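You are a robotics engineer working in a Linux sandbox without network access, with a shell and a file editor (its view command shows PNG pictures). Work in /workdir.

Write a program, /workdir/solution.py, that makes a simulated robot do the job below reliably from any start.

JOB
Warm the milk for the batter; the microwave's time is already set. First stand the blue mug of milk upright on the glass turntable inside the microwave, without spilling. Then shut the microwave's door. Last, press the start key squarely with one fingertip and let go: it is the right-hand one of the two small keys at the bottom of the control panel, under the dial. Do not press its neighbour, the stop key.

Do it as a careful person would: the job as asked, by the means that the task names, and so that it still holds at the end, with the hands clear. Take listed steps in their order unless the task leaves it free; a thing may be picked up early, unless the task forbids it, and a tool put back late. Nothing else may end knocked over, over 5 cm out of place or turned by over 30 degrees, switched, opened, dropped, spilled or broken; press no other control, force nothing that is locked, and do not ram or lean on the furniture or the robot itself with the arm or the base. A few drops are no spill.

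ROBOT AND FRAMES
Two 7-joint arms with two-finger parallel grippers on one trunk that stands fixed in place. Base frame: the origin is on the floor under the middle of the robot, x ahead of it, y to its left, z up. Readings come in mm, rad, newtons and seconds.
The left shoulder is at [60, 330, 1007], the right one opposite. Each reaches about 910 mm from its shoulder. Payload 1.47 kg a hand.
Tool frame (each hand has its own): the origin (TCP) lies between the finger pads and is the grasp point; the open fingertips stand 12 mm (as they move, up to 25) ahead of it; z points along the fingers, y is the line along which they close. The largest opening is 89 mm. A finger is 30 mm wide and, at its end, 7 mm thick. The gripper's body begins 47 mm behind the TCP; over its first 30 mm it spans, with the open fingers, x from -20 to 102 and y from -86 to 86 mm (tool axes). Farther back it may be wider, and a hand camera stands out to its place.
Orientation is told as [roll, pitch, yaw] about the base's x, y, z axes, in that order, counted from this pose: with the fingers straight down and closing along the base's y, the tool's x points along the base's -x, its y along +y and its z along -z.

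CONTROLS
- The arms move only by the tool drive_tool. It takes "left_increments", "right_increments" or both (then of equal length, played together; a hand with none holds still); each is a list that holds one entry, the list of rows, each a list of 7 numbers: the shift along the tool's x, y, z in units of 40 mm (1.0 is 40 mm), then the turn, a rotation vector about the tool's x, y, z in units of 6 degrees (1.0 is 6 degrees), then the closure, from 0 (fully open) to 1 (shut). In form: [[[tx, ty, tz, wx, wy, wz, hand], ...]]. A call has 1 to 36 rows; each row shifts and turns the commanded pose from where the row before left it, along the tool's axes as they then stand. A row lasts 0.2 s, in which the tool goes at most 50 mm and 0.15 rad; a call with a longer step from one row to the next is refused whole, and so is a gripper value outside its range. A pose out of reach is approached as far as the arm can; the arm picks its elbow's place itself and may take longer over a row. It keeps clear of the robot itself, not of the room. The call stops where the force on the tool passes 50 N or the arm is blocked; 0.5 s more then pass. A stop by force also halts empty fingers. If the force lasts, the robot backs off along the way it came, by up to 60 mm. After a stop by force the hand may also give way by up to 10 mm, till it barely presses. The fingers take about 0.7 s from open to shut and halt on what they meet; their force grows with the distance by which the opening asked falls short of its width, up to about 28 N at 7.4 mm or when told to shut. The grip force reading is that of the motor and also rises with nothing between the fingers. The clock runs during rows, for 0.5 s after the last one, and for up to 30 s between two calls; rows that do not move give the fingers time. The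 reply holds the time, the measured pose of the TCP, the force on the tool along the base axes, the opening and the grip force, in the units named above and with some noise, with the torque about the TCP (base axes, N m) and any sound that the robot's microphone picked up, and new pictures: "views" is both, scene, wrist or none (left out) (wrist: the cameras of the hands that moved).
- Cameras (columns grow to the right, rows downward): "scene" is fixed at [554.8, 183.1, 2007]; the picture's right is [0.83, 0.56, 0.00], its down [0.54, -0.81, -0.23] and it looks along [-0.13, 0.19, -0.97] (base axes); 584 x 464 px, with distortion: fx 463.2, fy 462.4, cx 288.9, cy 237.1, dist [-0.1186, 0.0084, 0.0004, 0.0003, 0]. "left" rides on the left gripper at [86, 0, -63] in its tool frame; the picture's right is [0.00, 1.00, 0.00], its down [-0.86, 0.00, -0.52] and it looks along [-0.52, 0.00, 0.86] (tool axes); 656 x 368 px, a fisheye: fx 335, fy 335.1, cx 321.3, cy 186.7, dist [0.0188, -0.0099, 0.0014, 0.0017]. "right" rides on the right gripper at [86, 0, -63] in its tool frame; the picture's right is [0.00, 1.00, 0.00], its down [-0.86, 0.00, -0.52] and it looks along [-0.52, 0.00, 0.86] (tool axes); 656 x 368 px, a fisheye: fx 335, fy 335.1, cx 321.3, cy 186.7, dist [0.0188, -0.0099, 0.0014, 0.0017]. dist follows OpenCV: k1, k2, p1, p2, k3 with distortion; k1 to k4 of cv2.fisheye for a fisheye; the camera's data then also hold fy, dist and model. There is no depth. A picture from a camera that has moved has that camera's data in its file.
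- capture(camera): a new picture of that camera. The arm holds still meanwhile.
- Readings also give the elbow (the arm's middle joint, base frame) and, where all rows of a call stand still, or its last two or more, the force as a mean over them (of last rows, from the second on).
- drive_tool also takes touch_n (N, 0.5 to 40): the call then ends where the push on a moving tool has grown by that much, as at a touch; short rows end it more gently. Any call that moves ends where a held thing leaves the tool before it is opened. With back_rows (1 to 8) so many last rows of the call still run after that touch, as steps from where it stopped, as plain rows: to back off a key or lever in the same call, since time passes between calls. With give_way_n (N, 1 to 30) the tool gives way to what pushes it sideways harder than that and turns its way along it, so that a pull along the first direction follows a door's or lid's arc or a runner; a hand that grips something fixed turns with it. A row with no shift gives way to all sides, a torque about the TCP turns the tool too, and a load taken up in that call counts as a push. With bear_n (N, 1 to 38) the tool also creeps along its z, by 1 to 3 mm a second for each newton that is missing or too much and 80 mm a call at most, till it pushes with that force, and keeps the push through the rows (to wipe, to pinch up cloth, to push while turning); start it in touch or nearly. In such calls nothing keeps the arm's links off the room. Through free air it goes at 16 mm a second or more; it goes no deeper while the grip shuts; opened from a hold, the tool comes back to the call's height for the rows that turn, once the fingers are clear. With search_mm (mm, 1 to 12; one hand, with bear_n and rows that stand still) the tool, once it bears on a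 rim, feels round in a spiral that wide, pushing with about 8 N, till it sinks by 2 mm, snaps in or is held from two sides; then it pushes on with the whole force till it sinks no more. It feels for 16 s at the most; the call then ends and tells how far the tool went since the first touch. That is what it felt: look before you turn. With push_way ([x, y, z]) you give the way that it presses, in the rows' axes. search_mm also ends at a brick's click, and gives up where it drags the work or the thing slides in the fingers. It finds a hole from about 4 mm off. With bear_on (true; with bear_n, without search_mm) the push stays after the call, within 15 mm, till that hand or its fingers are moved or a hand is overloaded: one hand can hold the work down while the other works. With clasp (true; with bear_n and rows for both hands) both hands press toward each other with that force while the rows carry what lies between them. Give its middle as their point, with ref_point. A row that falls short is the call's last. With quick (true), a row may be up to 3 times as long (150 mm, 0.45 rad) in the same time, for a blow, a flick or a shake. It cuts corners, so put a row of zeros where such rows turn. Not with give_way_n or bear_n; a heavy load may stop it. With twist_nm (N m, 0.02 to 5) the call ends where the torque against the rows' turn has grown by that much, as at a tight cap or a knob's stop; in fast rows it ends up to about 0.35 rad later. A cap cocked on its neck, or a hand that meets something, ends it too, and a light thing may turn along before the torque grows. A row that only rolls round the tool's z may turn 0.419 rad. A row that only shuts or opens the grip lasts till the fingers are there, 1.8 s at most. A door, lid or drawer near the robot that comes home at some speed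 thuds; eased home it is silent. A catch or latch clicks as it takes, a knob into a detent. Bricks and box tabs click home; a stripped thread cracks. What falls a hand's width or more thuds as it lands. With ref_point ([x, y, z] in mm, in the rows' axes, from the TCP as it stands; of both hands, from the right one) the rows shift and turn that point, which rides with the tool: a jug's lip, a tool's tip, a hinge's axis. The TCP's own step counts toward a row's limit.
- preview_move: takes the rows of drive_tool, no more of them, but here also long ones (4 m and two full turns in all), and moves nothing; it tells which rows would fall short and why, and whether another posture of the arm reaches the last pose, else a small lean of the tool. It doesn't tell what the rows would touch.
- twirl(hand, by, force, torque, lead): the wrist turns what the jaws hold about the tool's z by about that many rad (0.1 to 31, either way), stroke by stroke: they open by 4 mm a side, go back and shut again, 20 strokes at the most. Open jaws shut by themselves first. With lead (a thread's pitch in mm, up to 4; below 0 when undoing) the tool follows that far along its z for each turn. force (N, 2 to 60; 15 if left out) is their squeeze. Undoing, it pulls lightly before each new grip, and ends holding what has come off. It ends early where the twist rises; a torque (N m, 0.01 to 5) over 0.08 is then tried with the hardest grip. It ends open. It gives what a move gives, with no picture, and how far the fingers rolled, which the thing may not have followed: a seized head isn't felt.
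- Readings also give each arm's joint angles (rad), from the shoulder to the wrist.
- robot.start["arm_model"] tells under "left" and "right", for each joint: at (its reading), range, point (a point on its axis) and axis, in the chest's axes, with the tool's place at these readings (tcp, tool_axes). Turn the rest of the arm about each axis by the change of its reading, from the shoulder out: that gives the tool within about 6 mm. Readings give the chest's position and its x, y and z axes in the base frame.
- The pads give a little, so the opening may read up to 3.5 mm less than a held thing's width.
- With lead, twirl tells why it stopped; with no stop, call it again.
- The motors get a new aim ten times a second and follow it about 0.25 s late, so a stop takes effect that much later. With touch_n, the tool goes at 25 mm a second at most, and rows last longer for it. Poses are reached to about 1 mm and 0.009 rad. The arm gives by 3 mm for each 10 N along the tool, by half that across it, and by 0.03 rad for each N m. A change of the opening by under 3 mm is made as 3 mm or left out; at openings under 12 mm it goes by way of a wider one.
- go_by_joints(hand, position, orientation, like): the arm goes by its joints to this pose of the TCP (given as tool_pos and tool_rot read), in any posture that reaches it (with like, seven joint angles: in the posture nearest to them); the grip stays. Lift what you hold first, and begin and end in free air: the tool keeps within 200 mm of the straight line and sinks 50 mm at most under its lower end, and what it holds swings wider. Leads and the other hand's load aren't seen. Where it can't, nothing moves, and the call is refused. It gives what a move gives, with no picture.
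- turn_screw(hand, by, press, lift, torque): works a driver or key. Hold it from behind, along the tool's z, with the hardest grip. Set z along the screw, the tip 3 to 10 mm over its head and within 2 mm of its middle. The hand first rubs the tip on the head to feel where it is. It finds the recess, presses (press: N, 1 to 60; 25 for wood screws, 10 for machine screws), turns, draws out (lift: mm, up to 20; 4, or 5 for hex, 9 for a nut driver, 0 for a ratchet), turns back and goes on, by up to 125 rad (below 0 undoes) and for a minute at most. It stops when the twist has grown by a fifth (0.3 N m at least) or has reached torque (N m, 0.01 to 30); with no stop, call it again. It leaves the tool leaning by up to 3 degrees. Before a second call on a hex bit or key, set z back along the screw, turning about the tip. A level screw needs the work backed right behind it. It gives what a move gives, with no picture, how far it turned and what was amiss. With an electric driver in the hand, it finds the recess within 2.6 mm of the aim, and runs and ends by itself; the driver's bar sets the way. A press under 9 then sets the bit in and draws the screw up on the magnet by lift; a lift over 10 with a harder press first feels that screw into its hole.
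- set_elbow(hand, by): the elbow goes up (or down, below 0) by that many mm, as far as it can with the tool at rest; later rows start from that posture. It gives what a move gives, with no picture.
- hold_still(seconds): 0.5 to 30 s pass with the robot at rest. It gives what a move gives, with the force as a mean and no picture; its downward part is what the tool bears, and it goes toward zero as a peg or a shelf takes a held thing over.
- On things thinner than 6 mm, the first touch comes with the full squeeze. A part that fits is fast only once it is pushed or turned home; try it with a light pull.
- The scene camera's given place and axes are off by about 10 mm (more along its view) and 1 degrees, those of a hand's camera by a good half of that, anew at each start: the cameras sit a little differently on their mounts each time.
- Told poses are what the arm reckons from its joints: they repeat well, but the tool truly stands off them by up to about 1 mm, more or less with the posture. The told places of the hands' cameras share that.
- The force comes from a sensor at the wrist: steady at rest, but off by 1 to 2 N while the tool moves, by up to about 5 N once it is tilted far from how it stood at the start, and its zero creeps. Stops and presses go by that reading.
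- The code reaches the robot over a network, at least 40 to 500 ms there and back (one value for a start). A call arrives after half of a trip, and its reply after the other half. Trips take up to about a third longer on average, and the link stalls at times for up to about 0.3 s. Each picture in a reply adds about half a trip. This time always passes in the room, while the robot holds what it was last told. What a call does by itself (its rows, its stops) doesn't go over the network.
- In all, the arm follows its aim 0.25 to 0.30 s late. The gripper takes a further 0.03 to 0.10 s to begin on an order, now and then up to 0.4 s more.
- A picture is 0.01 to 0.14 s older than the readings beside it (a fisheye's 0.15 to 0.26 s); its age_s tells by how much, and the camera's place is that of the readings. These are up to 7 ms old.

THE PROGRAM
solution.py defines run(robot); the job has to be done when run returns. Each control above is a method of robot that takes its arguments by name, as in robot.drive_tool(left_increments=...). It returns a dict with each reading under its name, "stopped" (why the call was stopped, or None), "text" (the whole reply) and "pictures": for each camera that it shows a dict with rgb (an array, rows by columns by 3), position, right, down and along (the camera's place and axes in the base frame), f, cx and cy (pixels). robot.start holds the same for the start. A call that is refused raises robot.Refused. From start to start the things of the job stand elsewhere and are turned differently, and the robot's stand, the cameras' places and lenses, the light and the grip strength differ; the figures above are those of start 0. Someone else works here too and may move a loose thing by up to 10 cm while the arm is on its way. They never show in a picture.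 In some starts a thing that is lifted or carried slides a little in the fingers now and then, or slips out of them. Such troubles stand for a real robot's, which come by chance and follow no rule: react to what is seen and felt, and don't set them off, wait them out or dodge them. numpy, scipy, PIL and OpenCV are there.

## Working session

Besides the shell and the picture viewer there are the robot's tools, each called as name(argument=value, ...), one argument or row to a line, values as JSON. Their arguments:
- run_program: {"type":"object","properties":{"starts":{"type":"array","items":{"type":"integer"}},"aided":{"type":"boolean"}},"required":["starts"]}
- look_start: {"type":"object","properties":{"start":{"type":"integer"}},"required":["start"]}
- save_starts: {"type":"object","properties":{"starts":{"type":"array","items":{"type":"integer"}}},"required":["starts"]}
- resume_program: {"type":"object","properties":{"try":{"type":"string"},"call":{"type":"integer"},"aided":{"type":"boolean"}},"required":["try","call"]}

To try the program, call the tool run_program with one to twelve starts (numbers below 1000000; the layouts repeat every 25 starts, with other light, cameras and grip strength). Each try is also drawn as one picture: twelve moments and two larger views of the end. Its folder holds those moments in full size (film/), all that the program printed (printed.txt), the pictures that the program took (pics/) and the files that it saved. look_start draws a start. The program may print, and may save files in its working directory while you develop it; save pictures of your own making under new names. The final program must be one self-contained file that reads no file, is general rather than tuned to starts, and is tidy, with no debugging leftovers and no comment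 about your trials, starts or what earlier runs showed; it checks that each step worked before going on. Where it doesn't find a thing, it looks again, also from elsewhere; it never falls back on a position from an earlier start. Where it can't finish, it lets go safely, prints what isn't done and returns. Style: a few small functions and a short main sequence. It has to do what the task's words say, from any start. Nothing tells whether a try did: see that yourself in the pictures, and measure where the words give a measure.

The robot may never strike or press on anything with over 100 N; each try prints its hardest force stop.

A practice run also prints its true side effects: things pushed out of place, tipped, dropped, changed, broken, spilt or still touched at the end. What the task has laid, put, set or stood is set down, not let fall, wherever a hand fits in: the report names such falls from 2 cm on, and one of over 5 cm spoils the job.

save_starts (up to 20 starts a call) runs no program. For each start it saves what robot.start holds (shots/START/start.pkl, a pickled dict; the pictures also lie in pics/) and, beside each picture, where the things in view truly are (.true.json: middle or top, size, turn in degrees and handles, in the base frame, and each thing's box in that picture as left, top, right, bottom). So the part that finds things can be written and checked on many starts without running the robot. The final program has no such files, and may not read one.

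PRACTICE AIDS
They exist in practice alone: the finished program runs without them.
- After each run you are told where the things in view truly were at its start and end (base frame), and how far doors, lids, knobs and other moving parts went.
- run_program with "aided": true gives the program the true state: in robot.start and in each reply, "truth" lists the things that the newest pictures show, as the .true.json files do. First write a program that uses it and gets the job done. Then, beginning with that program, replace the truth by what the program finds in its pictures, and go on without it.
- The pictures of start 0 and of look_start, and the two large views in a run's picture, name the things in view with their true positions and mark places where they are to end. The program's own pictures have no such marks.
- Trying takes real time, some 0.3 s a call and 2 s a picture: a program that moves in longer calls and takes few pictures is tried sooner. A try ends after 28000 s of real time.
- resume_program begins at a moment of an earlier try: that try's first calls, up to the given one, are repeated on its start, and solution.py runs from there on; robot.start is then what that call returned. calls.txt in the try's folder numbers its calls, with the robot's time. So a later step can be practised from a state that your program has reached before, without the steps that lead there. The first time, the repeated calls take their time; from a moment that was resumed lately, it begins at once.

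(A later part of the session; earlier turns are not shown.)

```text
  27 drive l t 46.5 [413.7, 87.9, 972.3] F [0.6, -0.9, 0.1] gap 78.1  []
    held mug in tool [-13.37 -12.65  13.  ] tilt 0 [910.0, 1005.0]
  29 drive l t 49.1 [414.6, 88.5, 983.2] F [0.0, 0.3, -4.7] gap 78.1  []
    lifted mug in tool [-14.11 -12.08  13.03] tilt 1 [920.0, 1017.0]
  31 drive l t 52.8 [409.5, 209.1, 982.9] F [0.1, -0.2, -4.1] gap 78.1  []
    front mug in tool [-13.87 -12.46  12.14] tilt 1 [920.0, 1016.0]
  33 drive l t 59.1 [659.9, 253.2, 1034.7] F [-0.3, 0.5, -4.1] gap 77.1  []
    hover mug in tool [-14.88 -13.76  11.3 ] tilt 0 [971.0, 1066.0]
posture err [-0.01  0.01  0.01 -0.   -0.    0.01  0.  ]
  35 drive l t 63.1 [658.4, 253.5, 1025.3] F [0.0, 0.0, -3.2] gap 77.1  ["stopped in row 14 (left hand): the force on the tool changed by as much as was asked; the commanded pose now lies on the row's line, as far along as the tool got"]
  36 drive l t 64.9 [658.4, 253.5, 1025.2] F [0.0, 0.1, -0.2] gap 89.0  []
  37 drive l t 71.4 [387.5, 172.9, 1040.2] F [0.0, 0.0, -0.4] gap 89.0  []
mug {'name': 'mug', 'centre': [662.0, 271.0, 1009.0], 'size': [116.0, 78.0, 95.0], 'yaw': 77.0, 'tilt': 0, 'foot_top_z': [962.0, 1057.0], 'handles': [[674.0, 323.0, 1017.0]]}
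look inside ('left', np.float64(1.25))
  42 drive l t 78.6 [355.1, 154.8, 1077.7] F [0.4, 0.6, 0.0] gap 0.0  []
door left 2.164103872177771 True
  48 drive l t 93.5 [211.0, 452.2, 1198.5] F [0.5, -0.1, 0.1] gap 0.0  ['the left upper arm leant on something, up to 14 N', "stopped in row 10 (left hand): the force on the tool changed by as much as was asked; the commanded pose now lies on the row's line, as far along as the tool got"]
  49 drive l t 95.1 [210.8, 452.2, 1199.8] F [-0.7, 3.4, -0.9] gap 0.0  ['the left upper arm leant on something, up to 36 N', 'hardest press of base, trunk or arm so far: 34 N', 'stops so far: 1, the hardest at 70 N', 'stopped in row 5 (left hand): the force on the tool passed its limit at 70 N (the readings are from after the stop); the commanded pose is now the measured one']
door 90.0
door blocked

start 24: the program ran to its end; ended at 119 s after 61 calls; force stops 0; side effects: microwave door is still touched; picture: runs/007_start24/film.png
truly, at the start (base frame, mm): mug middle [444.0, -344.0, 957.0], turned 6.0 degrees; microwave plate top [696.0, 214.0, 962.0], turned -89.0 degrees; microwave door middle [311.0, 421.0, 1061.0], turned to 100.0 degrees (shut 0.0, open 100.0); microwave start button middle [504.0, -48.0, 959.0], slid to -0.0 (shut 0.0, open 2.0); microwave stop button middle [503.0, -4.0, 959.0], slid to -0.0 (shut 0.0, open 2.0); microwave time dial middle [495.0, -26.0, 1067.0], turned to 30.0 degrees (shut 0.0, open 330.0); stand mixer beater middle [627.0, -315.0, 1036.0], turned to -0.0 degrees (shut 0.0, open 180.0); mixer bowl middle [628.0, -333.0, 1026.0], turned -89.0 degrees; stand mixer head middle [708.0, -313.0, 1196.0], turned to -0.0 degrees (shut 0.0, open 50.0)
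truly, at the end (base frame, mm): mug middle [654.0, 228.0, 1009.0], turned 73.0 degrees; microwave door middle [312.0, 381.0, 1061.0], turned to 87.7 degrees (shut 0.0, open 100.0); microwave start button middle [504.0, -48.0, 959.0], slid to -0.0 (shut 0.0, open 2.0); microwave stop button middle [503.0, -4.0, 959.0], slid to -0.0 (shut 0.0, open 2.0)
truly, parts that move: microwave door turns from 0 (shut) to 100 (open) degrees: 100 at the start, 87.7 to 100 on the way, 87.7 at the end; microwave start button slides from 0 (shut) to 2 (open) mm: -0 at the start, -0 to -0 on the way, -0 at the end; microwave stop button slides from 0 (shut) to 2 (open) mm: -0 at the start, -0 to -0 on the way, -0 at the end; microwave time dial turns from 0 (shut) to 330 (open) degrees: 30 at the start, 30 to 30 on the way, 30 at the end; stand mixer beater turns from 0 (shut) to 180 (open) degrees: -0 at the start, -0 to -0 on the way, -0 at the end; stand mixer head turns from 0 (shut) to 50 (open) degrees: -0 at the start, -0 to -0 on the way, -0 at the end; top kitchen unit drawer slides from 0 (shut) to 475 (open) mm: 0 at the start, 0 to 0 on the way, 0 at the end; second kitchen unit drawer slides from 0 (shut) to 475 (open) mm: 0 at the start, 0 to 0 on the way, 0 at the end
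.8 [ 0.33  0.24 -0.15 -0.04 -0.25  0.26  0.24] []
look mugtop ('left', np.float64(1.71))
carry True left 1.7 {'pitch': 0.11, 'roll': 0.0, 'back': 5.22, 'depth': 29.29, 'heading': -0.68, 'last_heading': 0.31, 'lane': -84.28, 'slant': -39.2, 'x': 188.87, 'y': -189.1, 'z': 962.0, 'cost': 0.04}
    pregrasp mug in tool [-18.8    0.38  97.8 ] tilt 0 [910.0, 1005.0]
alive [0]
  35 drive l t 62.8 [439.7, -340.6, 974.9] F [1.3, 0.2, 0.5] gap 88.8  []
  36 drive l t 64.8 [439.1, -341.5, 975.5] F [0.5, 0.5, 2.9] gap 79.2  []
    held mug in tool [-16.56 -15.9   18.59] tilt 0 [910.0, 1005.0]
  38 drive l t 67.5 [439.6, -341.1, 989.6] F [0.4, -1.3, 3.2] gap 79.6  []
    lifted mug in tool [-29.42 -16.15  20.6 ] tilt 0 [910.0, 1005.0]
  40 drive l t 73.4 [417.9, -94.3, 989.6] F [1.6, -3.0, 5.8] gap 79.6  []
  41 drive l t 78.9 [414.5, 172.8, 989.3] F [1.3, -2.5, 4.4] gap 79.6  []
    front mug in tool [-29.39 -15.85  19.57] tilt 0 [910.0, 1005.0]
  43 drive l t 85.6 [685.0, 220.2, 1043.7] F [-3.4, -0.2, 7.4] gap 78.8  []
    hover mug in tool [-29.75 -15.33   1.23] tilt 31 [941.0, 1087.0]
posture err [ 0.1  -0.02 -0.11 -0.01  0.02 -0.03  0.  ]
  45 drive l t 87.6 [684.7, 220.5, 1043.6] F [1.2, -0.7, -1.4] gap 78.8  ["stopped in row 4 (left hand): the force on the tool changed by as much as was asked; the commanded pose now lies on the row's line, as far along as the tool got"]
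  46 drive l t 89.3 [684.4, 221.8, 1043.4] F [0.4, 0.3, -0.4] gap 88.8  []
  47 drive l t 95.5 [387.1, 148.2, 1047.6] F [0.6, 0.6, -0.3] gap 88.8  []
mug {'name': 'mug', 'centre': [654.0, 228.0, 1009.0], 'size': [116.0, 78.0, 95.0], 'yaw': 73.0, 'tilt': 0, 'foot_top_z': [962.0, 1057.0], 'handles': [[670.0, 279.0, 1017.0]]}
look inside ('left', np.float64(1.47))
  52 drive l t 102.8 [375.8, 134.1, 1086.1] F [0.8, 0.7, -0.4] gap 0.0  []
door left 0.965005133315169 True
  58 drive l t 117.0 [192.3, 411.9, 1197.4] F [0.1, -0.1, 0.1] gap 0.0  ['the left upper arm leant on something, up to 17 N', "stopped in row 11 (left hand): the force on the tool changed by as much as was asked; the commanded pose now lies on the row's line, as far along as the tool got"]
  59 drive l t 118.5 [192.1, 405.3, 1197.7] F [0.0, -0.1, 0.0] gap 0.0  ['the left upper arm leant on something, up to 49 N', 'hardest press of base, trunk or arm so far: 48 N', 'stops so far: 1', 'stopped in row 4 (left hand): the arm was blocked (upper arm on something outside); the commanded pose is now the measured one']
door 87.7
door blocked

start 1: the program ran to its end; ended at 319 s after 163 calls; force stops 0; side effects: none; picture: runs/007_start1/film.png
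truly, at the start (base frame, mm): mug middle [223.0, -683.0, 957.0], turned 20.0 degrees; microwave plate top [708.0, -636.0, 962.0], turned -142.0 degrees; microwave door middle [639.0, -204.0, 1061.0], turned to 100.0 degrees (shut 0.0, open 100.0); microwave start button middle [383.0, -641.0, 959.0], slid to -0.0 (shut 0.0, open 2.0); microwave stop button middle [418.0, -614.0, 959.0], slid to -0.0 (shut 0.0, open 2.0); stand mixer beater middle [245.0, -901.0, 1036.0], turned to -0.0 degrees (shut 0.0, open 180.0); mixer bowl middle [231.0, -913.0, 1026.0], turned -142.0 degrees; stand mixer head middle [295.0, -965.0, 1196.0], turned to -0.0 degrees (shut 0.0, open 50.0); microwave time dial middle [395.0, -621.0, 1067.0], turned to 30.0 degrees (shut 0.0, open 330.0); stand mixer speed dial middle [284.0, -1068.0, 1198.0], turned to 0.0 degrees (shut 0.0, open 120.0); stand mixer middle [288.0, -956.0, 1022.0], turned -142.0 degrees
truly, at the end (base frame, mm): mug middle [713.0, -656.0, 1009.0], turned -119.0 degrees; microwave door middle [603.0, -489.0, 1061.0], turned to -0.0 degrees (shut 0.0, open 100.0); microwave start button middle [383.0, -641.0, 959.0], slid to -0.0 (shut 0.0, open 2.0); microwave stop button middle [418.0, -614.0, 959.0], slid to -0.0 (shut 0.0, open 2.0)
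truly, parts that move: microwave door turns from 0 (shut) to 100 (open) degrees: 100 at the start, -0 to 100 on the way, -0 at the end; microwave start button slides from 0 (shut) to 2 (open) mm: -0 at the start, -0 to 1.5 on the way, -0 at the end; microwave stop button slides from 0 (shut) to 2 (open) mm: -0 at the start, -0 to -0 on the way, -0 at the end; stand mixer beater turns from 0 (shut) to 180 (open) degrees: -0 at the start, -0 to -0 on the way, -0 at the end; stand mixer head turns from 0 (shut) to 50 (open) degrees: -0 at the start, -0 to -0 on the way, -0 at the end; microwave time dial turns from 0 (shut) to 330 (open) degrees: 30 at the start, 30 to 30 on the way, 30 at the end; stand mixer speed dial turns from 0 (shut) to 120 (open) degrees: 0 at the start, 0 to 0 on the way, 0 at the end; top kitchen unit drawer slides from 0 (shut) to 475 (open) mm: 0 at the start, 0 to 0 on the way, 0 at the end
016.0]
  75 drive r t 137.2 [535.9, -423.3, 978.5] F [-0.2, 0.2, -3.8] gap 78.5  []
    front mug in tool [-5.97 -5.01 23.67] tilt 0 [919.0, 1015.0]
  77 drive r t 143.8 [709.5, -618.4, 1032.8] F [-0.2, 0.1, -3.4] gap 78.5  []
    hover mug in tool [-5.41 -5.84 23.02] tilt 0 [974.0, 1069.0]
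posture err [-0.02 -0.02  0.02 -0.   -0.   -0.01 -0.01]
  79 drive r t 148.1 [709.0, -618.8, 1020.7] F [0.1, 0.1, -2.2] gap 78.5  ["stopped in row 16 (right hand): the force on the tool changed by as much as was asked; the commanded pose now lies on the row's line, as far along as the tool got"]
  80 drive r t 149.8 [709.0, -618.8, 1020.6] F [-0.1, 0.2, 0.6] gap 88.9  []
  81 drive r t 155.7 [514.6, -404.4, 1052.1] F [-0.2, 0.1, 0.5] gap 88.9  []
mug {'name': 'mug', 'centre': [728.0, -631.0, 1009.0], 'size': [116.0, 78.0, 95.0], 'yaw': -29.0, 'tilt': 0, 'foot_top_z': [962.0, 1057.0], 'handles': [[774.0, -657.0, 1017.0]]}
look inside ('right', np.float64(0.78))
  84 go_by r t 161.4 [511.3, -411.2, 1060.2] F [0.0, 0.5, 0.4] gap 88.9 [-2.3  -1.24  2.17  0.12 -3.18  1.94  2.74] []
  94 drive r t 179.1 [510.2, -411.8, 1060.3] F [-0.1, 0.3, 0.5] gap 0.0  []
door right 1.2308111649484912 True
  103 drive r t 205.7 [442.1, -313.2, 1194.8] F [-0.3, 0.1, 0.0] gap 0.0  []
  104 drive r t 208.0 [448.5, -258.5, 1196.5] F [-0.4, -0.2, 0.0] gap 0.0  []
door 44.3
door right 0.48222586708488074 True
  111 drive r t 229.4 [484.4, -515.2, 1181.8] F [-3.4, 3.6, 0.8] gap 0.0  ["stopped in row 25 (right hand): the force on the tool changed by as much as was asked; the commanded pose now lies on the row's line, as far along as the tool got"]
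  112 drive r t 235.3 [491.7, -525.7, 1182.3] F [-25.1, 19.8, 2.1] gap 0.0  ['heard: click']
  113 drive r t 237.8 [462.7, -494.6, 1176.1] F [-0.1, -0.1, 0.3] gap 0.0  []
door -0.0
  116 drive r t 240.6 [462.9, -494.4, 1176.1] F [-0.2, 0.0, 0.2] gap 88.9  []
look shut ('left', np.float64(0.82))
key right 2.232736625765548 True
[ 0.02  0.08 -0.03  0.01 -0.02  0.02  0.09]
  138 drive r t 278.8 [343.1, -650.3, 990.5] F [0.0, 0.2, 0.6] gap 88.9  []
  139 drive r t 283.9 [347.0, -655.5, 990.1] F [-1.7, 1.8, 1.0] gap 89.3  ['heard: click', "stopped in row 22 (right hand): the force on the tool changed by as much as was asked; the commanded pose now lies on the row's line, as far along as the tool got"]
  141 drive r t 286.8 [331.0, -633.9, 991.2] F [0.1, 0.4, 0.5] gap 88.9  []
[ 0.03  0.07 -0.02  0.    0.    0.03  0.07]
look running ('right', np.float64(1.04))

start 14: the program ran to its end; ended at 48 s after 32 calls; force stops 0; side effects: mug is still touched; picture: runs/007_start14/film.png
truly, at the start (base frame, mm): mug middle [408.0, -545.0, 957.0], turned 116.0 degrees; microwave plate top [714.0, -636.0, 962.0], turned -141.0 degrees; microwave door middle [637.0, -206.0, 1061.0], turned to 100.0 degrees (shut 0.0, open 100.0); microwave start button middle [389.0, -648.0, 959.0], slid to -0.0 (shut 0.0, open 2.0); microwave stop button middle [423.0, -620.0, 959.0], slid to -0.0 (shut 0.0, open 2.0); microwave time dial middle [401.0, -627.0, 1067.0], turned to 30.0 degrees (shut 0.0, open 330.0)
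truly, at the end (base frame, mm): mug middle [419.0, -541.0, 957.0], turned 117.0 degrees; microwave plate top [714.0, -636.0, 962.0], turned -141.0 degrees; microwave door middle [637.0, -206.0, 1061.0], turned to 100.0 degrees (shut 0.0, open 100.0); microwave start button middle [389.0, -648.0, 959.0], slid to -0.0 (shut 0.0, open 2.0); microwave stop button middle [423.0, -620.0, 959.0], slid to -0.0 (shut 0.0, open 2.0); microwave time dial middle [401.0, -627.0, 1067.0], turned to 30.0 degrees (shut 0.0, open 330.0); microwave turntable middle [714.0, -636.0, 958.0], turned to 0.0 degrees (shut 0.0, open 90.0); stand mixer beater middle [256.0, -911.0, 1036.0], turned to -0.0 degrees (shut 0.0, open 180.0); mixer bowl middle [242.0, -922.0, 1026.0], turned -141.0 degrees
truly, parts that move: microwave door turns from 0 (shut) to 100 (open) degrees: 100 at the start, 100 to 100 on the way, 100 at the end; microwave start button slides from 0 (shut) to 2 (open) mm: -0 at the start, -0 to -0 on the way, -0 at the end; microwave stop button slides from 0 (shut) to 2 (open) mm: -0 at the start, -0 to -0 on the way, -0 at the end; microwave time dial turns from 0 (shut) to 330 (open) degrees: 30 at the start, 30 to 30 on the way, 30 at the end; microwave turntable turns from 0 (shut) to 90 (open) degrees: 0 at the start, 0 to 0 on the way, 0 at the end; stand mixer beater turns from 0 (shut) to 180 (open) degrees: -0 at the start, -0 to -0 on the way, -0 at the end
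look survey ('left', np.float64(0.47))
look mugtop ('right', np.float64(1.88))
carry False right 1.48 {'pitch': 1.39, 'roll': 3.14, 'back': 0.36, 'depth': 21.33, 'heading': 0.24, 'last_heading': -2.53, 'lane': -74.21, 'slant': -0.0, 'x': -84.0, 'y': -225.02, 'z': 910.0, 'cost': 0.03}
    pregrasp mug in tool [  4.36  -0.16 116.62] tilt 0 [910.0, 1005.0]
alive []
  30 drive r t 45.9 [402.9, -541.1, 1014.5] F [-0.2, 0.0, 0.7] gap 88.7  ["stopped in row 8 (right hand): the force on the tool changed by as much as was asked; the commanded pose now lies on the row's line, as far along as the tool got"]
  31 drive r t 48.2 [404.0, -541.1, 1032.5] F [-3.6, -1.9, 28.4] gap 14.8  []
    held mug in tool [ 2.58  8.05 76.51] tilt 0 [910.0, 1005.0]
MISSED

start 15: the program ran to its end; ended at 252 s after 129 calls; force stops 0; side effects: none; picture: runs/007_start15/film.png
truly, at the start (base frame, mm): mug middle [372.0, -508.0, 957.0], turned 17.0 degrees; microwave plate top [761.0, -523.0, 962.0], turned -135.0 degrees; microwave door middle [640.0, -103.0, 1061.0], turned to 100.0 degrees (shut 0.0, open 100.0); microwave start button middle [439.0, -568.0, 959.0], slid to -0.0 (shut 0.0, open 2.0); microwave stop button middle [470.0, -537.0, 959.0], slid to -0.0 (shut 0.0, open 2.0); microwave time dial middle [448.0, -546.0, 1067.0], turned to 30.0 degrees (shut 0.0, open 330.0); stand mixer beater middle [334.0, -843.0, 1036.0], turned to -0.0 degrees (shut 0.0, open 180.0); stand mixer head middle [391.0, -900.0, 1196.0], turned to -0.0 degrees (shut 0.0, open 50.0); mixer bowl middle [321.0, -856.0, 1026.0], turned -135.0 degrees
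truly, at the end (base frame, mm): mug middle [785.0, -532.0, 1009.0], turned -53.0 degrees; microwave door middle [638.0, -390.0, 1061.0], turned to -0.0 degrees (shut 0.0, open 100.0); microwave start button middle [439.0, -568.0, 959.0], slid to -0.0 (shut 0.0, open 2.0); microwave stop button middle [470.0, -537.0, 959.0], slid to -0.0 (shut 0.0, open 2.0)
truly, parts that move: microwave door turns from 0 (shut) to 100 (open) degrees: 100 at the start, -0 to 100 on the way, -0 at the end; microwave start button slides from 0 (shut) to 2 (open) mm: -0 at the start, -0 to 2 on the way, -0 at the end; microwave stop button slides from 0 (shut) to 2 (open) mm: -0 at the start, -0 to -0 on the way, -0 at the end; microwave time dial turns from 0 (shut) to 330 (open) degrees: 30 at the start, 30 to 30 on the way, 30 at the end; stand mixer beater turns from 0 (shut) to 180 (open) degrees: -0 at the start, -0 to -0 on the way, -0 at the end; stand mixer head turns from 0 (shut) to 50 (open) degrees: -0 at the start, -0 to -0 on the way, -0 at the end; microwave turntable turns from 0 (shut) to 90 (open) degrees: 0 at the start, 0 to 372.9 on the way, 372.9 at the end; top kitchen unit drawer slides from 0 (shut) to 475 (open) mm: 0 at the start, 0 to 0 on the way, 0 at the end
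, 1016.2] F [0.7, -0.2, -0.1] gap 88.9  []
  41 drive r t 75.0 [542.5, -336.3, 1044.6] F [0.7, -0.3, 0.5] gap 88.9  []
mug {'name': 'mug', 'centre': [784.0, -512.0, 1009.0], 'size': [116.0, 78.0, 95.0], 'yaw': -7.0, 'tilt': 0, 'foot_top_z': [962.0, 1057.0], 'handles': [[838.0, -519.0, 1017.0]]}
look inside ('right', np.float64(0.87))
  53 drive l t 93.1 [55.4, 328.7, 1782.3] F [-1.4, 1.6, -2.8] gap 0.0  []
door left 1.2024523734968695 True
  59 drive l t 116.0 [461.4, -228.8, 1193.7] F [-0.5, 0.5, -0.1] gap 0.0  []
  60 drive l t 118.4 [460.2, -172.4, 1196.1] F [-0.6, 0.3, -0.3] gap 0.0  []
door 44.7
  69 drive r t 133.1 [55.7, -329.1, 1782.8] F [-0.2, -0.7, 0.3] gap 0.0  []
  80 go_by r t 153.0 [464.1, -173.2, 1161.7] F [0.1, -0.5, -0.2] gap 0.0 [ 0.03  0.38  0.3  -0.02 -0.35  0.1   0.3 ] []
  81 go_by r t 155.1 [492.6, -121.1, 1167.1] F [-0.3, -0.6, 0.2] gap 0.0 [-0.03  0.22  0.29 -0.02 -0.25  0.08  0.16] []
  82 go_by r t 157.1 [463.6, -173.1, 1162.1] F [-0.2, -0.7, 0.2] gap 0.0 [ 0.03  0.38  0.3  -0.02 -0.35  0.1   0.3 ] []
  83 go_by r t 158.7 [500.2, -159.1, 1322.7] F [0.0, -0.4, 0.4] gap 0.0 [-0.01  0.33  0.36 -0.04 -0.38  0.23  0.17] []
door right 0.5675382920314388 False
  84 drive r t 177.0 [535.5, -418.3, 1163.3] F [-3.3, 2.6, 1.3] gap 0.0  ["stopped in row 36 (right hand): the force on the tool changed by as much as was asked; the commanded pose now lies on the row's line, as far along as the tool got"]
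  85 drive r t 182.3 [543.4, -426.8, 1162.5] F [-4.7, 2.0, 1.2] gap 0.0  ['heard: click', "stopped in row 24 (right hand): the force on the tool changed by as much as was asked; the commanded pose now lies on the row's line, as far along as the tool got"]
  86 drive r t 184.7 [502.4, -389.8, 1161.9] F [-0.1, -0.5, 0.1] gap 0.0  []
door -0.0
  89 drive r t 186.8 [502.8, -389.5, 1162.1] F [0.1, -0.7, -0.2] gap 88.9  []
look shut ('left', np.float64(0.83))
  93 drive l t 195.3 [55.1, 328.9, 1782.5] F [-1.4, 1.7, -2.9] gap 88.9  []
  104 go_by l t 212.5 [543.0, 132.0, 1532.5] F [-1.8, 1.7, -1.7] gap 88.9 [-0.02 -0.   -0.03  0.01 -0.21 -0.    0.21] []
key right 1.843117285416496 True
[ 0.06  0.02 -0.07  0.01  0.01  0.02 -0.05]
  114 drive r t 228.1 [400.7, -581.6, 989.6] F [0.0, -0.3, 0.3] gap 88.9  []
  115 drive r t 233.7 [407.6, -587.3, 989.1] F [-2.7, 3.7, 0.0] gap 89.5  ['heard: click']
  117 drive r t 236.1 [387.0, -569.8, 990.6] F [0.5, -0.6, 0.0] gap 88.9  []
[ 0.07  0.03 -0.09  0.    0.    0.04 -0.06]
look running ('right', np.float64(0.9))

start 11: the program ran to its end; ended at 222 s after 114 calls; force stops 0; side effects: none; picture: runs/007_start11/film.png
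truly, at the start (base frame, mm): mug middle [565.0, -11.0, 957.0], turned 91.0 degrees; microwave plate top [817.0, 148.0, 962.0], turned -93.0 degrees; microwave door middle [447.0, 381.0, 1061.0], turned to 100.0 degrees (shut 0.0, open 100.0); microwave start button middle [607.0, -100.0, 959.0], slid to -0.0 (shut 0.0, open 2.0); microwave stop button middle [610.0, -56.0, 959.0], slid to -0.0 (shut 0.0, open 2.0); microwave time dial middle [600.0, -78.0, 1067.0], turned to 30.0 degrees (shut 0.0, open 330.0)
truly, at the end (base frame, mm): mug middle [800.0, 126.0, 1009.0], turned -106.0 degrees; microwave door middle [637.0, 166.0, 1061.0], turned to -0.0 degrees (shut 0.0, open 100.0); microwave start button middle [607.0, -100.0, 959.0], slid to -0.0 (shut 0.0, open 2.0); microwave stop button middle [610.0, -56.0, 959.0], slid to -0.0 (shut 0.0, open 2.0)
truly, parts that move: microwave door turns from 0 (shut) to 100 (open) degrees: 100 at the start, -0 to 100 on the way, -0 at the end; microwave start button slides from 0 (shut) to 2 (open) mm: -0 at the start, -0 to 1.9 on the way, -0 at the end; microwave stop button slides from 0 (shut) to 2 (open) mm: -0 at the start, -0 to -0 on the way, -0 at the end; microwave time dial turns from 0 (shut) to 330 (open) degrees: 30 at the start, 30 to 30 on the way, 30 at the end; stand mixer head turns from 0 (shut) to 50 (open) degrees: -0 at the start, -0 to -0 on the way, -0 at the end; stand mixer beater turns from 0 (shut) to 180 (open) degrees: -0 at the start, -0 to -0 on the way, -0 at the end; microwave turntable turns from 0 (shut) to 90 (open) degrees: 0 at the start, 0 to 426.4 on the way, 426.4 at the end; top kitchen unit drawer slides from 0 (shut) to 475 (open) mm: 0 at the start, 0 to 0 on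 the way, 0 at the end
tilt 0 [922.0, 1018.0]
  51 drive l t 89.3 [809.1, 150.3, 1036.2] F [1.1, 0.8, -3.0] gap 77.2  []
    hover mug in tool [-10.62 -16.73  27.31] tilt 0 [973.0, 1068.0]
posture err [ 0.01  0.01 -0.01 -0.01 -0.   -0.01  0.01]
  53 drive l t 93.4 [807.3, 151.2, 1025.3] F [1.7, 0.7, -0.9] gap 77.2  ["stopped in row 17 (left hand): the force on the tool changed by as much as was asked; the commanded pose now lies on the row's line, as far along as the tool got"]
  54 drive l t 95.0 [807.3, 151.2, 1025.2] F [1.1, 0.9, 1.2] gap 88.7  []
  55 drive l t 101.6 [505.7, 142.4, 1050.3] F [1.0, 0.5, 1.4] gap 88.7  []
mug {'name': 'mug', 'centre': [828.0, 174.0, 1009.0], 'size': [116.0, 78.0, 95.0], 'yaw': 89.0, 'tilt': 0, 'foot_top_z': [962.0, 1057.0], 'handles': [[829.0, 227.0, 1017.0]]}
look inside ('left', np.float64(0.8))
  60 drive l t 107.0 [503.4, 106.2, 1101.2] F [1.2, 0.9, 1.3] gap 0.0  []
door left 0.6091002160388101 True
  65 drive l t 128.9 [394.1, 164.5, 1199.0] F [0.2, -0.1, 0.2] gap 0.0  []
  66 drive l t 131.1 [356.0, 205.7, 1198.2] F [0.4, -0.3, 0.3] gap 0.0  []
door 44.8
door left 0.5515764782953133 True
  75 drive l t 156.7 [580.2, 78.6, 1187.0] F [-4.6, 1.5, 0.7] gap 0.0  ["stopped in row 24 (left hand): the force on the tool changed by as much as was asked; the commanded pose now lies on the row's line, as far along as the tool got"]
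  76 drive l t 161.8 [591.0, 78.2, 1187.1] F [-5.2, 2.3, 1.6] gap 0.0  ['heard: click', "stopped in row 23 (left hand): the force on the tool changed by as much as was asked; the commanded pose now lies on the row's line, as far along as the tool got"]
  77 drive l t 164.0 [537.4, 80.1, 1185.2] F [0.8, 0.4, 0.5] gap 0.0  []
door -0.0
  80 drive l t 166.3 [537.7, 80.0, 1185.3] F [1.0, 0.5, 0.3] gap 88.7  []
look shut ('left', np.float64(0.88))
  88 go_by l t 178.7 [469.9, 218.4, 1222.5] F [0.4, 0.3, 1.7] gap 88.7 [ 0.3   0.18 -0.14 -0.05 -0.31  0.25  0.19] []
key right 0.46786441384715477 True
[-0.    0.    0.    0.   -0.   -0.01 -0.01]
  101 drive r t 202.9 [587.0, -136.4, 987.7] F [0.0, 0.3, 0.7] gap 88.7  []
  102 drive r t 208.6 [595.1, -135.4, 986.7] F [-3.6, 0.3, -0.8] gap 89.8  ['heard: click', "stopped in row 25 (right hand): the force on the tool changed by as much as was asked; the commanded pose now lies on the row's line, as far along as the tool got"]
  104 drive r t 211.2 [567.5, -137.1, 989.5] F [0.1, 0.3, 0.7] gap 88.7  []
[ 0.01 -0.02 -0.01 -0.01  0.01  0.01  0.01]
look running ('right', np.float64(0.99))

start 21: the program ran to its end; ended at 380 s after 182 calls; force stops 0; side effects: none; picture: runs/007_start21/film.png
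truly, at the start (base frame, mm): mug middle [736.0, -160.0, 957.0], turned 174.0 degrees; microwave plate top [966.0, 244.0, 962.0], turned -84.0 degrees; microwave door middle [564.0, 415.0, 1061.0], turned to 100.0 degrees (shut 0.0, open 100.0); microwave start button middle [798.0, -34.0, 959.0], slid to -0.0 (shut 0.0, open 2.0); microwave stop button middle [793.0, 10.0, 959.0], slid to -0.0 (shut 0.0, open 2.0)
truly, at the end (base frame, mm): mug middle [963.0, 259.0, 1009.0], turned -175.0 degrees; microwave door middle [786.0, 233.0, 1061.0], turned to -0.0 degrees (shut 0.0, open 100.0); microwave start button middle [798.0, -34.0, 959.0], slid to -0.0 (shut 0.0, open 2.0); microwave stop button middle [793.0, 10.0, 959.0], slid to -0.0 (shut 0.0, open 2.0)
truly, parts that move: microwave door turns from 0 (shut) to 100 (open) degrees: 100 at the start, -0 to 100 on the way, -0 at the end; microwave start button slides from 0 (shut) to 2 (open) mm: -0 at the start, -0 to 2 on the way, -0 at the end; microwave stop button slides from 0 (shut) to 2 (open) mm: -0 at the start, -0 to -0 on the way, -0 at the end; microwave time dial turns from 0 (shut) to 330 (open) degrees: 30 at the start, 30 to 30 on the way, 30 at the end; stand mixer beater turns from 0 (shut) to 180 (open) degrees: -0 at the start, -0 to -0 on the way, -0 at the end; stand mixer head turns from 0 (shut) to 50 (open) degrees: -0 at the start, -0 to -0 on the way, -0 at the end; top kitchen unit drawer slides from 0 (shut) to 475 (open) mm: 0 at the start, 0 to 0 on the way, 0 at the end; second kitchen unit drawer slides from 0 (shut) to 475 (open) mm: 0 at the start, 0 to 0 on the way, 0 at the end
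1 [923.0, 1019.0]
  117 drive l t 230.0 [697.0, 232.7, 985.7] F [-0.6, 0.1, -4.5] gap 78.5  []
    front mug in tool [-11.32  15.65  18.12] tilt 0 [924.0, 1019.0]
  119 drive l t 236.4 [937.3, 243.0, 1037.9] F [-0.7, 0.6, -4.3] gap 77.5  []
    hover mug in tool [-12.4   14.93  19.23] tilt 1 [973.0, 1070.0]
posture err [-0.    0.    0.   -0.01 -0.01  0.    0.01]
  121 drive l t 241.1 [937.9, 242.8, 1024.9] F [-0.4, 0.4, -3.6] gap 77.5  ["stopped in row 17 (left hand): the force on the tool changed by as much as was asked; the commanded pose now lies on the row's line, as far along as the tool got"]
  122 drive l t 243.0 [938.0, 242.9, 1024.8] F [0.1, 0.1, -0.4] gap 88.7  []
  123 drive l t 248.6 [668.6, 222.9, 1054.6] F [0.1, 0.5, -0.3] gap 88.7  []
mug {'name': 'mug', 'centre': [956.0, 231.0, 1009.0], 'size': [116.0, 78.0, 95.0], 'yaw': -45.0, 'tilt': 0, 'foot_top_z': [962.0, 1057.0], 'handles': [[994.0, 194.0, 1017.0]]}
look inside ('left', np.float64(0.86))
  129 drive l t 257.8 [656.3, 182.4, 1068.1] F [-0.2, 0.5, -0.6] gap 0.0  []
door left 0.6944002813740665 True
  136 drive l t 283.2 [555.4, 200.6, 1200.2] F [-0.1, 0.1, 0.5] gap 0.0  []
  137 drive l t 285.6 [512.5, 234.7, 1199.0] F [-0.3, -0.1, 0.5] gap 0.0  []
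door 44.7
  143 go_by l t 298.2 [93.1, 418.9, 1699.5] F [0.2, -0.6, 0.2] gap 0.0 [-0.26  0.06 -0.06 -0.04  0.43  0.16 -0.24] []
door left 0.5375009725314185 True
  146 drive l t 313.1 [744.9, 131.8, 1137.9] F [-6.4, 1.2, 0.2] gap 0.0  ["stopped in row 24 (left hand): the force on the tool changed by as much as was asked; the commanded pose now lies on the row's line, as far along as the tool got"]
  147 drive l t 318.4 [755.0, 133.2, 1138.2] F [-8.1, 2.3, 1.3] gap 0.0  ['heard: click', "stopped in row 22 (left hand): the force on the tool changed by as much as was asked; the commanded pose now lies on the row's line, as far along as the tool got"]
  148 drive l t 321.6 [702.1, 123.6, 1136.5] F [-0.2, 0.3, 0.3] gap 0.0  []
door -0.0
  151 drive l t 324.9 [701.7, 123.5, 1136.5] F [-0.1, 0.1, 0.3] gap 88.3  []
look shut ('left', np.float64(0.83))
key right 0.4660051971102339 True
[-0.01 -0.    0.01 -0.01  0.01 -0.01 -0.02]
  170 drive r t 359.0 [784.1, -74.3, 987.4] F [0.2, 0.2, 0.0] gap 88.7  []
  171 drive r t 364.9 [792.7, -70.2, 985.3] F [-6.1, 0.7, -1.2] gap 90.1  ['heard: click']
  173 drive r t 368.2 [766.2, -80.0, 989.0] F [0.1, 0.5, -0.1] gap 88.7  []
[-0.02 -0.    0.02 -0.01  0.01  0.   -0.02]
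look running ('right', np.float64(0.76))

start 2: the program ran to its end; ended at 294 s after 134 calls; force stops 0; side effects: none; picture: runs/007_start2/film.png
truly, at the start (base frame, mm): mug middle [638.0, 106.0, 957.0], turned -170.0 degrees; microwave plate top [869.0, 304.0, 962.0], turned -83.0 degrees; microwave door middle [465.0, 471.0, 1061.0], turned to 100.0 degrees (shut 0.0, open 100.0); microwave start button middle [704.0, 24.0, 959.0], slid to -0.0 (shut 0.0, open 2.0); microwave stop button middle [699.0, 68.0, 959.0], slid to -0.0 (shut 0.0, open 2.0); microwave time dial middle [693.0, 45.0, 1067.0], turned to 30.0 degrees (shut 0.0, open 330.0)
truly, at the end (base frame, mm): mug middle [847.0, 293.0, 1009.0], turned -118.0 degrees; microwave plate top [869.0, 304.0, 962.0], turned 178.0 degrees; microwave door middle [689.0, 291.0, 1061.0], turned to -0.0 degrees (shut 0.0, open 100.0); microwave start button middle [704.0, 24.0, 959.0], slid to -0.0 (shut 0.0, open 2.0); microwave stop button middle [699.0, 68.0, 959.0], slid to -0.0 (shut 0.0, open 2.0)
truly, parts that move: microwave door turns from 0 (shut) to 100 (open) degrees: 100 at the start, -0 to 100 on the way, -0 at the end; microwave start button slides from 0 (shut) to 2 (open) mm: -0 at the start, -0 to 2 on the way, -0 at the end; microwave stop button slides from 0 (shut) to 2 (open) mm: -0 at the start, -0 to -0 on the way, -0 at the end; microwave time dial turns from 0 (shut) to 330 (open) degrees: 30 at the start, 30 to 30 on the way, 30 at the end; microwave turntable turns from 0 (shut) to 90 (open) degrees: 0 at the start, 0 to 265.3 on the way, 265.3 at the end; stand mixer head turns from 0 (shut) to 50 (open) degrees: -0 at the start, -0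 to -0 on the way, -0 at the end; stand mixer beater turns from 0 (shut) to 180 (open) degrees: -0 at the start, -0 to -0 on the way, -0 at the end; top kitchen unit drawer slides from 0 (shut) to 475 (open) mm: 0 at the start, 0 to 0 on the way, 0 at the end
 1005.0]
  70 drive l t 140.4 [597.3, 244.7, 977.1] F [0.7, 0.2, -4.3] gap 77.2  []
    lifted mug in tool [-2.92  8.64 19.39] tilt 0 [921.0, 1016.0]
  72 drive l t 144.1 [590.7, 211.0, 977.8] F [0.5, 0.2, -4.2] gap 77.2  []
    front mug in tool [-3.31  8.82 20.9 ] tilt 0 [922.0, 1017.0]
  74 drive l t 151.3 [863.8, 290.5, 1029.8] F [0.2, -0.3, -4.3] gap 77.2  []
    hover mug in tool [-3.63  9.13 19.79] tilt 0 [973.0, 1068.0]
posture err [-0.01  0.    0.02 -0.01  0.02 -0.   -0.03]
  76 drive l t 155.9 [863.1, 289.8, 1018.7] F [0.5, -0.4, -2.8] gap 77.2  ["stopped in row 16 (left hand): the force on the tool changed by as much as was asked; the commanded pose now lies on the row's line, as far along as the tool got"]
  77 drive l t 157.8 [863.1, 289.8, 1018.6] F [0.3, -0.3, 0.0] gap 88.9  []
  78 drive l t 164.3 [565.7, 204.1, 1051.3] F [0.3, -0.3, 0.0] gap 88.9  []
mug {'name': 'mug', 'centre': [883.0, 284.0, 1009.0], 'size': [116.0, 78.0, 95.0], 'yaw': -20.0, 'tilt': 0, 'foot_top_z': [962.0, 1057.0], 'handles': [[933.0, 266.0, 1017.0]]}
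look inside ('left', np.float64(0.79))
  83 drive l t 173.6 [585.7, 268.9, 1093.4] F [0.3, -0.5, 0.0] gap 0.0  []
door left 0.6696659015888236 True
  90 drive l t 198.1 [468.0, 275.5, 1194.2] F [-0.3, 0.0, 0.0] gap 0.0  []
  91 drive l t 200.6 [427.1, 308.6, 1193.6] F [-0.2, 0.0, 0.0] gap 0.0  []
door 45.0
door left 0.4449933273741784 True
  96 drive l t 220.6 [649.4, 179.0, 1184.4] F [-6.4, 0.3, 0.0] gap 0.0  ["stopped in row 25 (left hand): the force on the tool changed by as much as was asked; the commanded pose now lies on the row's line, as far along as the tool got"]
  97 drive l t 226.2 [661.0, 180.7, 1184.5] F [-6.7, 1.6, 0.9] gap 0.0  ['heard: click', "stopped in row 24 (left hand): the force on the tool changed by as much as was asked; the commanded pose now lies on the row's line, as far along as the tool got"]
  98 drive l t 228.7 [607.7, 171.6, 1181.5] F [0.0, -0.3, 0.1] gap 0.0  []
door -0.0
  101 drive l t 232.1 [607.9, 171.6, 1181.7] F [0.0, -0.4, 0.1] gap 88.9  []
look shut ('left', np.float64(0.96))
key right 0.46451165701333874 True
[ 0.01  0.01 -0.01  0.   -0.    0.01  0.02]
  122 drive r t 272.1 [690.6, -16.7, 988.2] F [-0.5, -0.3, -0.4] gap 88.9  []
  123 drive r t 277.9 [699.1, -12.9, 986.2] F [-6.3, 0.0, -1.3] gap 89.7  ['heard: click']
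  125 drive r t 281.2 [672.7, -19.9, 989.7] F [-0.4, -0.4, -0.5] gap 88.9  []
[ 0.    0.02 -0.01 -0.01  0.01  0.01  0.01]
look running ('right', np.float64(0.89))

start 7: the program ran to its end; ended at 253 s after 119 calls; force stops 0; side effects: none; picture: runs/007_start7/film.png
truly, at the start (base frame, mm): mug middle [701.0, -237.0, 957.0], turned 167.0 degrees; microwave plate top [956.0, 196.0, 962.0], turned -87.0 degrees; microwave door middle [563.0, 388.0, 1061.0], turned to 100.0 degrees (shut 0.0, open 100.0); microwave start button middle [775.0, -73.0, 959.0], slid to -0.0 (shut 0.0, open 2.0); microwave stop button middle [772.0, -29.0, 959.0], slid to -0.0 (shut 0.0, open 2.0)
truly, at the end (base frame, mm): mug middle [961.0, 195.0, 1009.0], turned -17.0 degrees; microwave door middle [775.0, 194.0, 1061.0], turned to -0.0 degrees (shut 0.0, open 100.0); microwave start button middle [775.0, -73.0, 959.0], slid to -0.0 (shut 0.0, open 2.0); microwave stop button middle [772.0, -29.0, 959.0], slid to -0.0 (shut 0.0, open 2.0)
truly, parts that move: microwave door turns from 0 (shut) to 100 (open) degrees: 100 at the start, -0 to 100 on the way, -0 at the end; microwave start button slides from 0 (shut) to 2 (open) mm: -0 at the start, -0 to 2 on the way, -0 at the end; microwave stop button slides from 0 (shut) to 2 (open) mm: -0 at the start, -0 to -0 on the way, -0 at the end; microwave time dial turns from 0 (shut) to 330 (open) degrees: 30 at the start, 30 to 30 on the way, 30 at the end; stand mixer beater turns from 0 (shut) to 180 (open) degrees: -0 at the start, -0 to -0 on the way, -0 at the end; stand mixer head turns from 0 (shut) to 50 (open) degrees: -0 at the start, -0 to -0 on the way, -0 at the end; top kitchen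 unit drawer slides from 0 (shut) to 475 (open) mm: 0 at the start, 0 to 0 on the way, 0 at the end; second kitchen unit drawer slides from 0 (shut) to 475 (open) mm: 0 at the start, 0 to 0 on the way, 0 at the end
  []
    front mug in tool [-9.   18.47 27.76] tilt 0 [922.0, 1017.0]
  59 drive l t 115.3 [928.1, 200.2, 1032.2] F [1.5, 1.7, -6.1] gap 77.2  []
    hover mug in tool [-8.35 18.49 28.01] tilt 1 [970.0, 1067.0]
  61 drive l t 119.4 [928.3, 200.1, 1022.5] F [1.5, 1.3, -4.2] gap 77.2  ["stopped in row 14 (left hand): the force on the tool changed by as much as was asked; the commanded pose now lies on the row's line, as far along as the tool got"]
  62 drive l t 121.2 [928.3, 200.1, 1022.4] F [1.3, 2.1, -1.8] gap 88.8  []
  63 drive l t 126.8 [657.4, 187.0, 1048.6] F [1.6, 1.7, -1.8] gap 88.8  []
mug {'name': 'mug', 'centre': [959.0, 192.0, 1009.0], 'size': [116.0, 78.0, 95.0], 'yaw': -60.0, 'tilt': 0, 'foot_top_z': [962.0, 1057.0], 'handles': [[986.0, 146.0, 1017.0]]}
look inside ('left', np.float64(0.71))
  68 drive l t 135.3 [656.5, 157.6, 1100.8] F [1.5, 0.7, -1.2] gap 0.0  []
door left 0.6959813007582907 True
  74 drive l t 158.6 [554.1, 186.7, 1197.5] F [-0.1, -0.7, 0.8] gap 0.0  []
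  75 drive l t 161.0 [512.8, 224.2, 1196.0] F [0.4, -0.8, 0.6] gap 0.0  []
door 44.8
door left 0.5148482253919178 True
  84 drive l t 186.7 [727.9, 101.6, 1153.3] F [-3.8, -0.7, 1.6] gap 0.0  ["stopped in row 24 (left hand): the force on the tool changed by as much as was asked; the commanded pose now lies on the row's line, as far along as the tool got"]
  85 drive l t 192.2 [739.4, 103.2, 1152.5] F [-3.6, -0.3, 1.2] gap 0.0  ['heard: click', "stopped in row 24 (left hand): the force on the tool changed by as much as was asked; the commanded pose now lies on the row's line, as far along as the tool got"]
  86 drive l t 194.6 [684.4, 101.9, 1149.8] F [1.1, -1.4, 0.6] gap 0.0  []
door -0.0
  89 drive l t 197.8 [684.3, 101.8, 1149.7] F [1.2, -1.4, 0.7] gap 88.8  []
look shut ('right', np.float64(0.86))
  96 go_by r t 213.2 [462.4, 6.9, 1134.3] F [1.4, 0.2, 0.3] gap 88.8 [-0.59  0.51  0.74 -0.08 -0.04 -0.46 -0.35] []
key right 0.38138048747065 True
[ 0.02 -0.02 -0.03  0.   -0.    0.01  0.04]
  104 drive r t 226.9 [759.9, -111.2, 990.1] F [1.3, 0.4, 0.7] gap 88.8  []
  105 drive r t 232.4 [766.4, -109.4, 989.3] F [-1.1, 0.3, 1.6] gap 89.2  ['heard: click', "stopped in row 23 (right hand): the force on the tool changed by as much as was asked; the commanded pose now lies on the row's line, as far along as the tool got"]
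  107 drive r t 236.1 [740.0, -112.0, 989.9] F [1.2, 0.0, 0.9] gap 88.8  []
[ 0.02 -0.04 -0.04 -0.   -0.    0.02  0.05]
look running ('right', np.float64(0.79))

start 12: the program ran to its end; ended at 59 s after 31 calls; force stops 0; side effects: mug is still touched; picture: runs/007_start12/film.png
truly, at the start (base frame, mm): mug middle [506.0, -306.0, 957.0], turned 54.0 degrees; microwave plate top [898.0, -272.0, 962.0], turned -128.0 degrees; microwave door middle [732.0, 133.0, 1061.0], turned to 100.0 degrees (shut 0.0, open 100.0); microwave start button middle [584.0, -352.0, 959.0], slid to -0.0 (shut 0.0, open 2.0); microwave stop button middle [611.0, -318.0, 959.0], slid to -0.0 (shut 0.0, open 2.0); microwave time dial middle [590.0, -329.0, 1067.0], turned to 30.0 degrees (shut 0.0, open 330.0)
truly, at the end (base frame, mm): mug middle [525.0, -324.0, 957.0], turned 58.0 degrees; microwave plate top [898.0, -272.0, 962.0], turned -128.0 degrees; microwave door middle [732.0, 133.0, 1061.0], turned to 100.0 degrees (shut 0.0, open 100.0); microwave start button middle [584.0, -352.0, 959.0], slid to -0.0 (shut 0.0, open 2.0); microwave stop button middle [611.0, -318.0, 959.0], slid to -0.0 (shut 0.0, open 2.0); microwave time dial middle [590.0, -329.0, 1067.0], turned to 30.0 degrees (shut 0.0, open 330.0); stand mixer beater middle [510.0, -637.0, 1036.0], turned to -0.0 degrees (shut 0.0, open 180.0); mixer bowl middle [498.0, -651.0, 1026.0], turned -128.0 degrees; stand mixer middle [564.0, -680.0, 1022.0], turned -128.0 degrees; microwave turntable middle [898.0, -272.0, 958.0], turned to 0.0 degrees (shut 0.0, open 90.0); stand mixer head middle [573.0, -687.0, 1196.0], turned to -0.0 degrees (shut 0.0, open 50.0); top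 kitchen unit drawer middle [489.0, -655.0, 788.0], slid to 0.0 (shut 0.0, open 475.0)
truly, parts that move: microwave door turns from 0 (shut) to 100 (open) degrees: 100 at the start, 100 to 100 on the way, 100 at the end; microwave start button slides from 0 (shut) to 2 (open) mm: -0 at the start, -0 to -0 on the way, -0 at the end; microwave stop button slides from 0 (shut) to 2 (open) mm: -0 at the start, -0 to -0 on the way, -0 at the end; microwave time dial turns from 0 (shut) to 330 (open) degrees: 30 at the start, 30 to 30 on the way, 30 at the end; stand mixer beater turns from 0 (shut) to 180 (open) degrees: -0 at the start, -0 to -0 on the way, -0 at the end; stand mixer head turns from 0 (shut) to 50 (open) degrees: -0 at the start, -0 to -0 on the way, -0 at the end; top kitchen unit drawer slides from 0 (shut) to 475 (open) mm: 0 at the start, 0 to 0 on the way, 0 at the end; microwave turntable turns from 0 (shut) to 90 (open) degrees: 0 at the start, 0 to 0 on the way, 0 at the end
look survey ('left', np.float64(0.38))
look mugtop ('left', np.float64(1.64))
  16 go_by l t 28.3 [374.0, -204.1, 1119.4] F [-0.2, 1.0, 0.4] gap 88.8 [-0.17 -0.    0.16 -0.    0.   -0.01  0.  ] []
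carry False right 1.16 {'pitch': 1.16, 'roll': 0.0, 'back': 1.21, 'depth': 25.29, 'heading': 1.1, 'last_heading': -0.04, 'lane': -93.57, 'slant': -0.0, 'x': -85.97, 'y': -232.48, 'z': 910.0, 'cost': 0.05}
    pregrasp mug in tool [ -7.6   -0.22 111.21] tilt 0 [910.0, 1005.0]
alive [0]
  29 drive r t 55.8 [489.5, -314.4, 1020.4] F [-0.2, -0.3, 0.9] gap 88.8  ["stopped in row 7 (right hand): the force on the tool changed by as much as was asked; the commanded pose now lies on the row's line, as far along as the tool got"]
  30 drive r t 58.4 [491.0, -313.3, 1032.6] F [-1.3, 2.3, 16.0] gap 0.0  []
    held mug in tool [-7.3  23.91 79.75] tilt 0 [910.0, 1005.0]
MISSED
```

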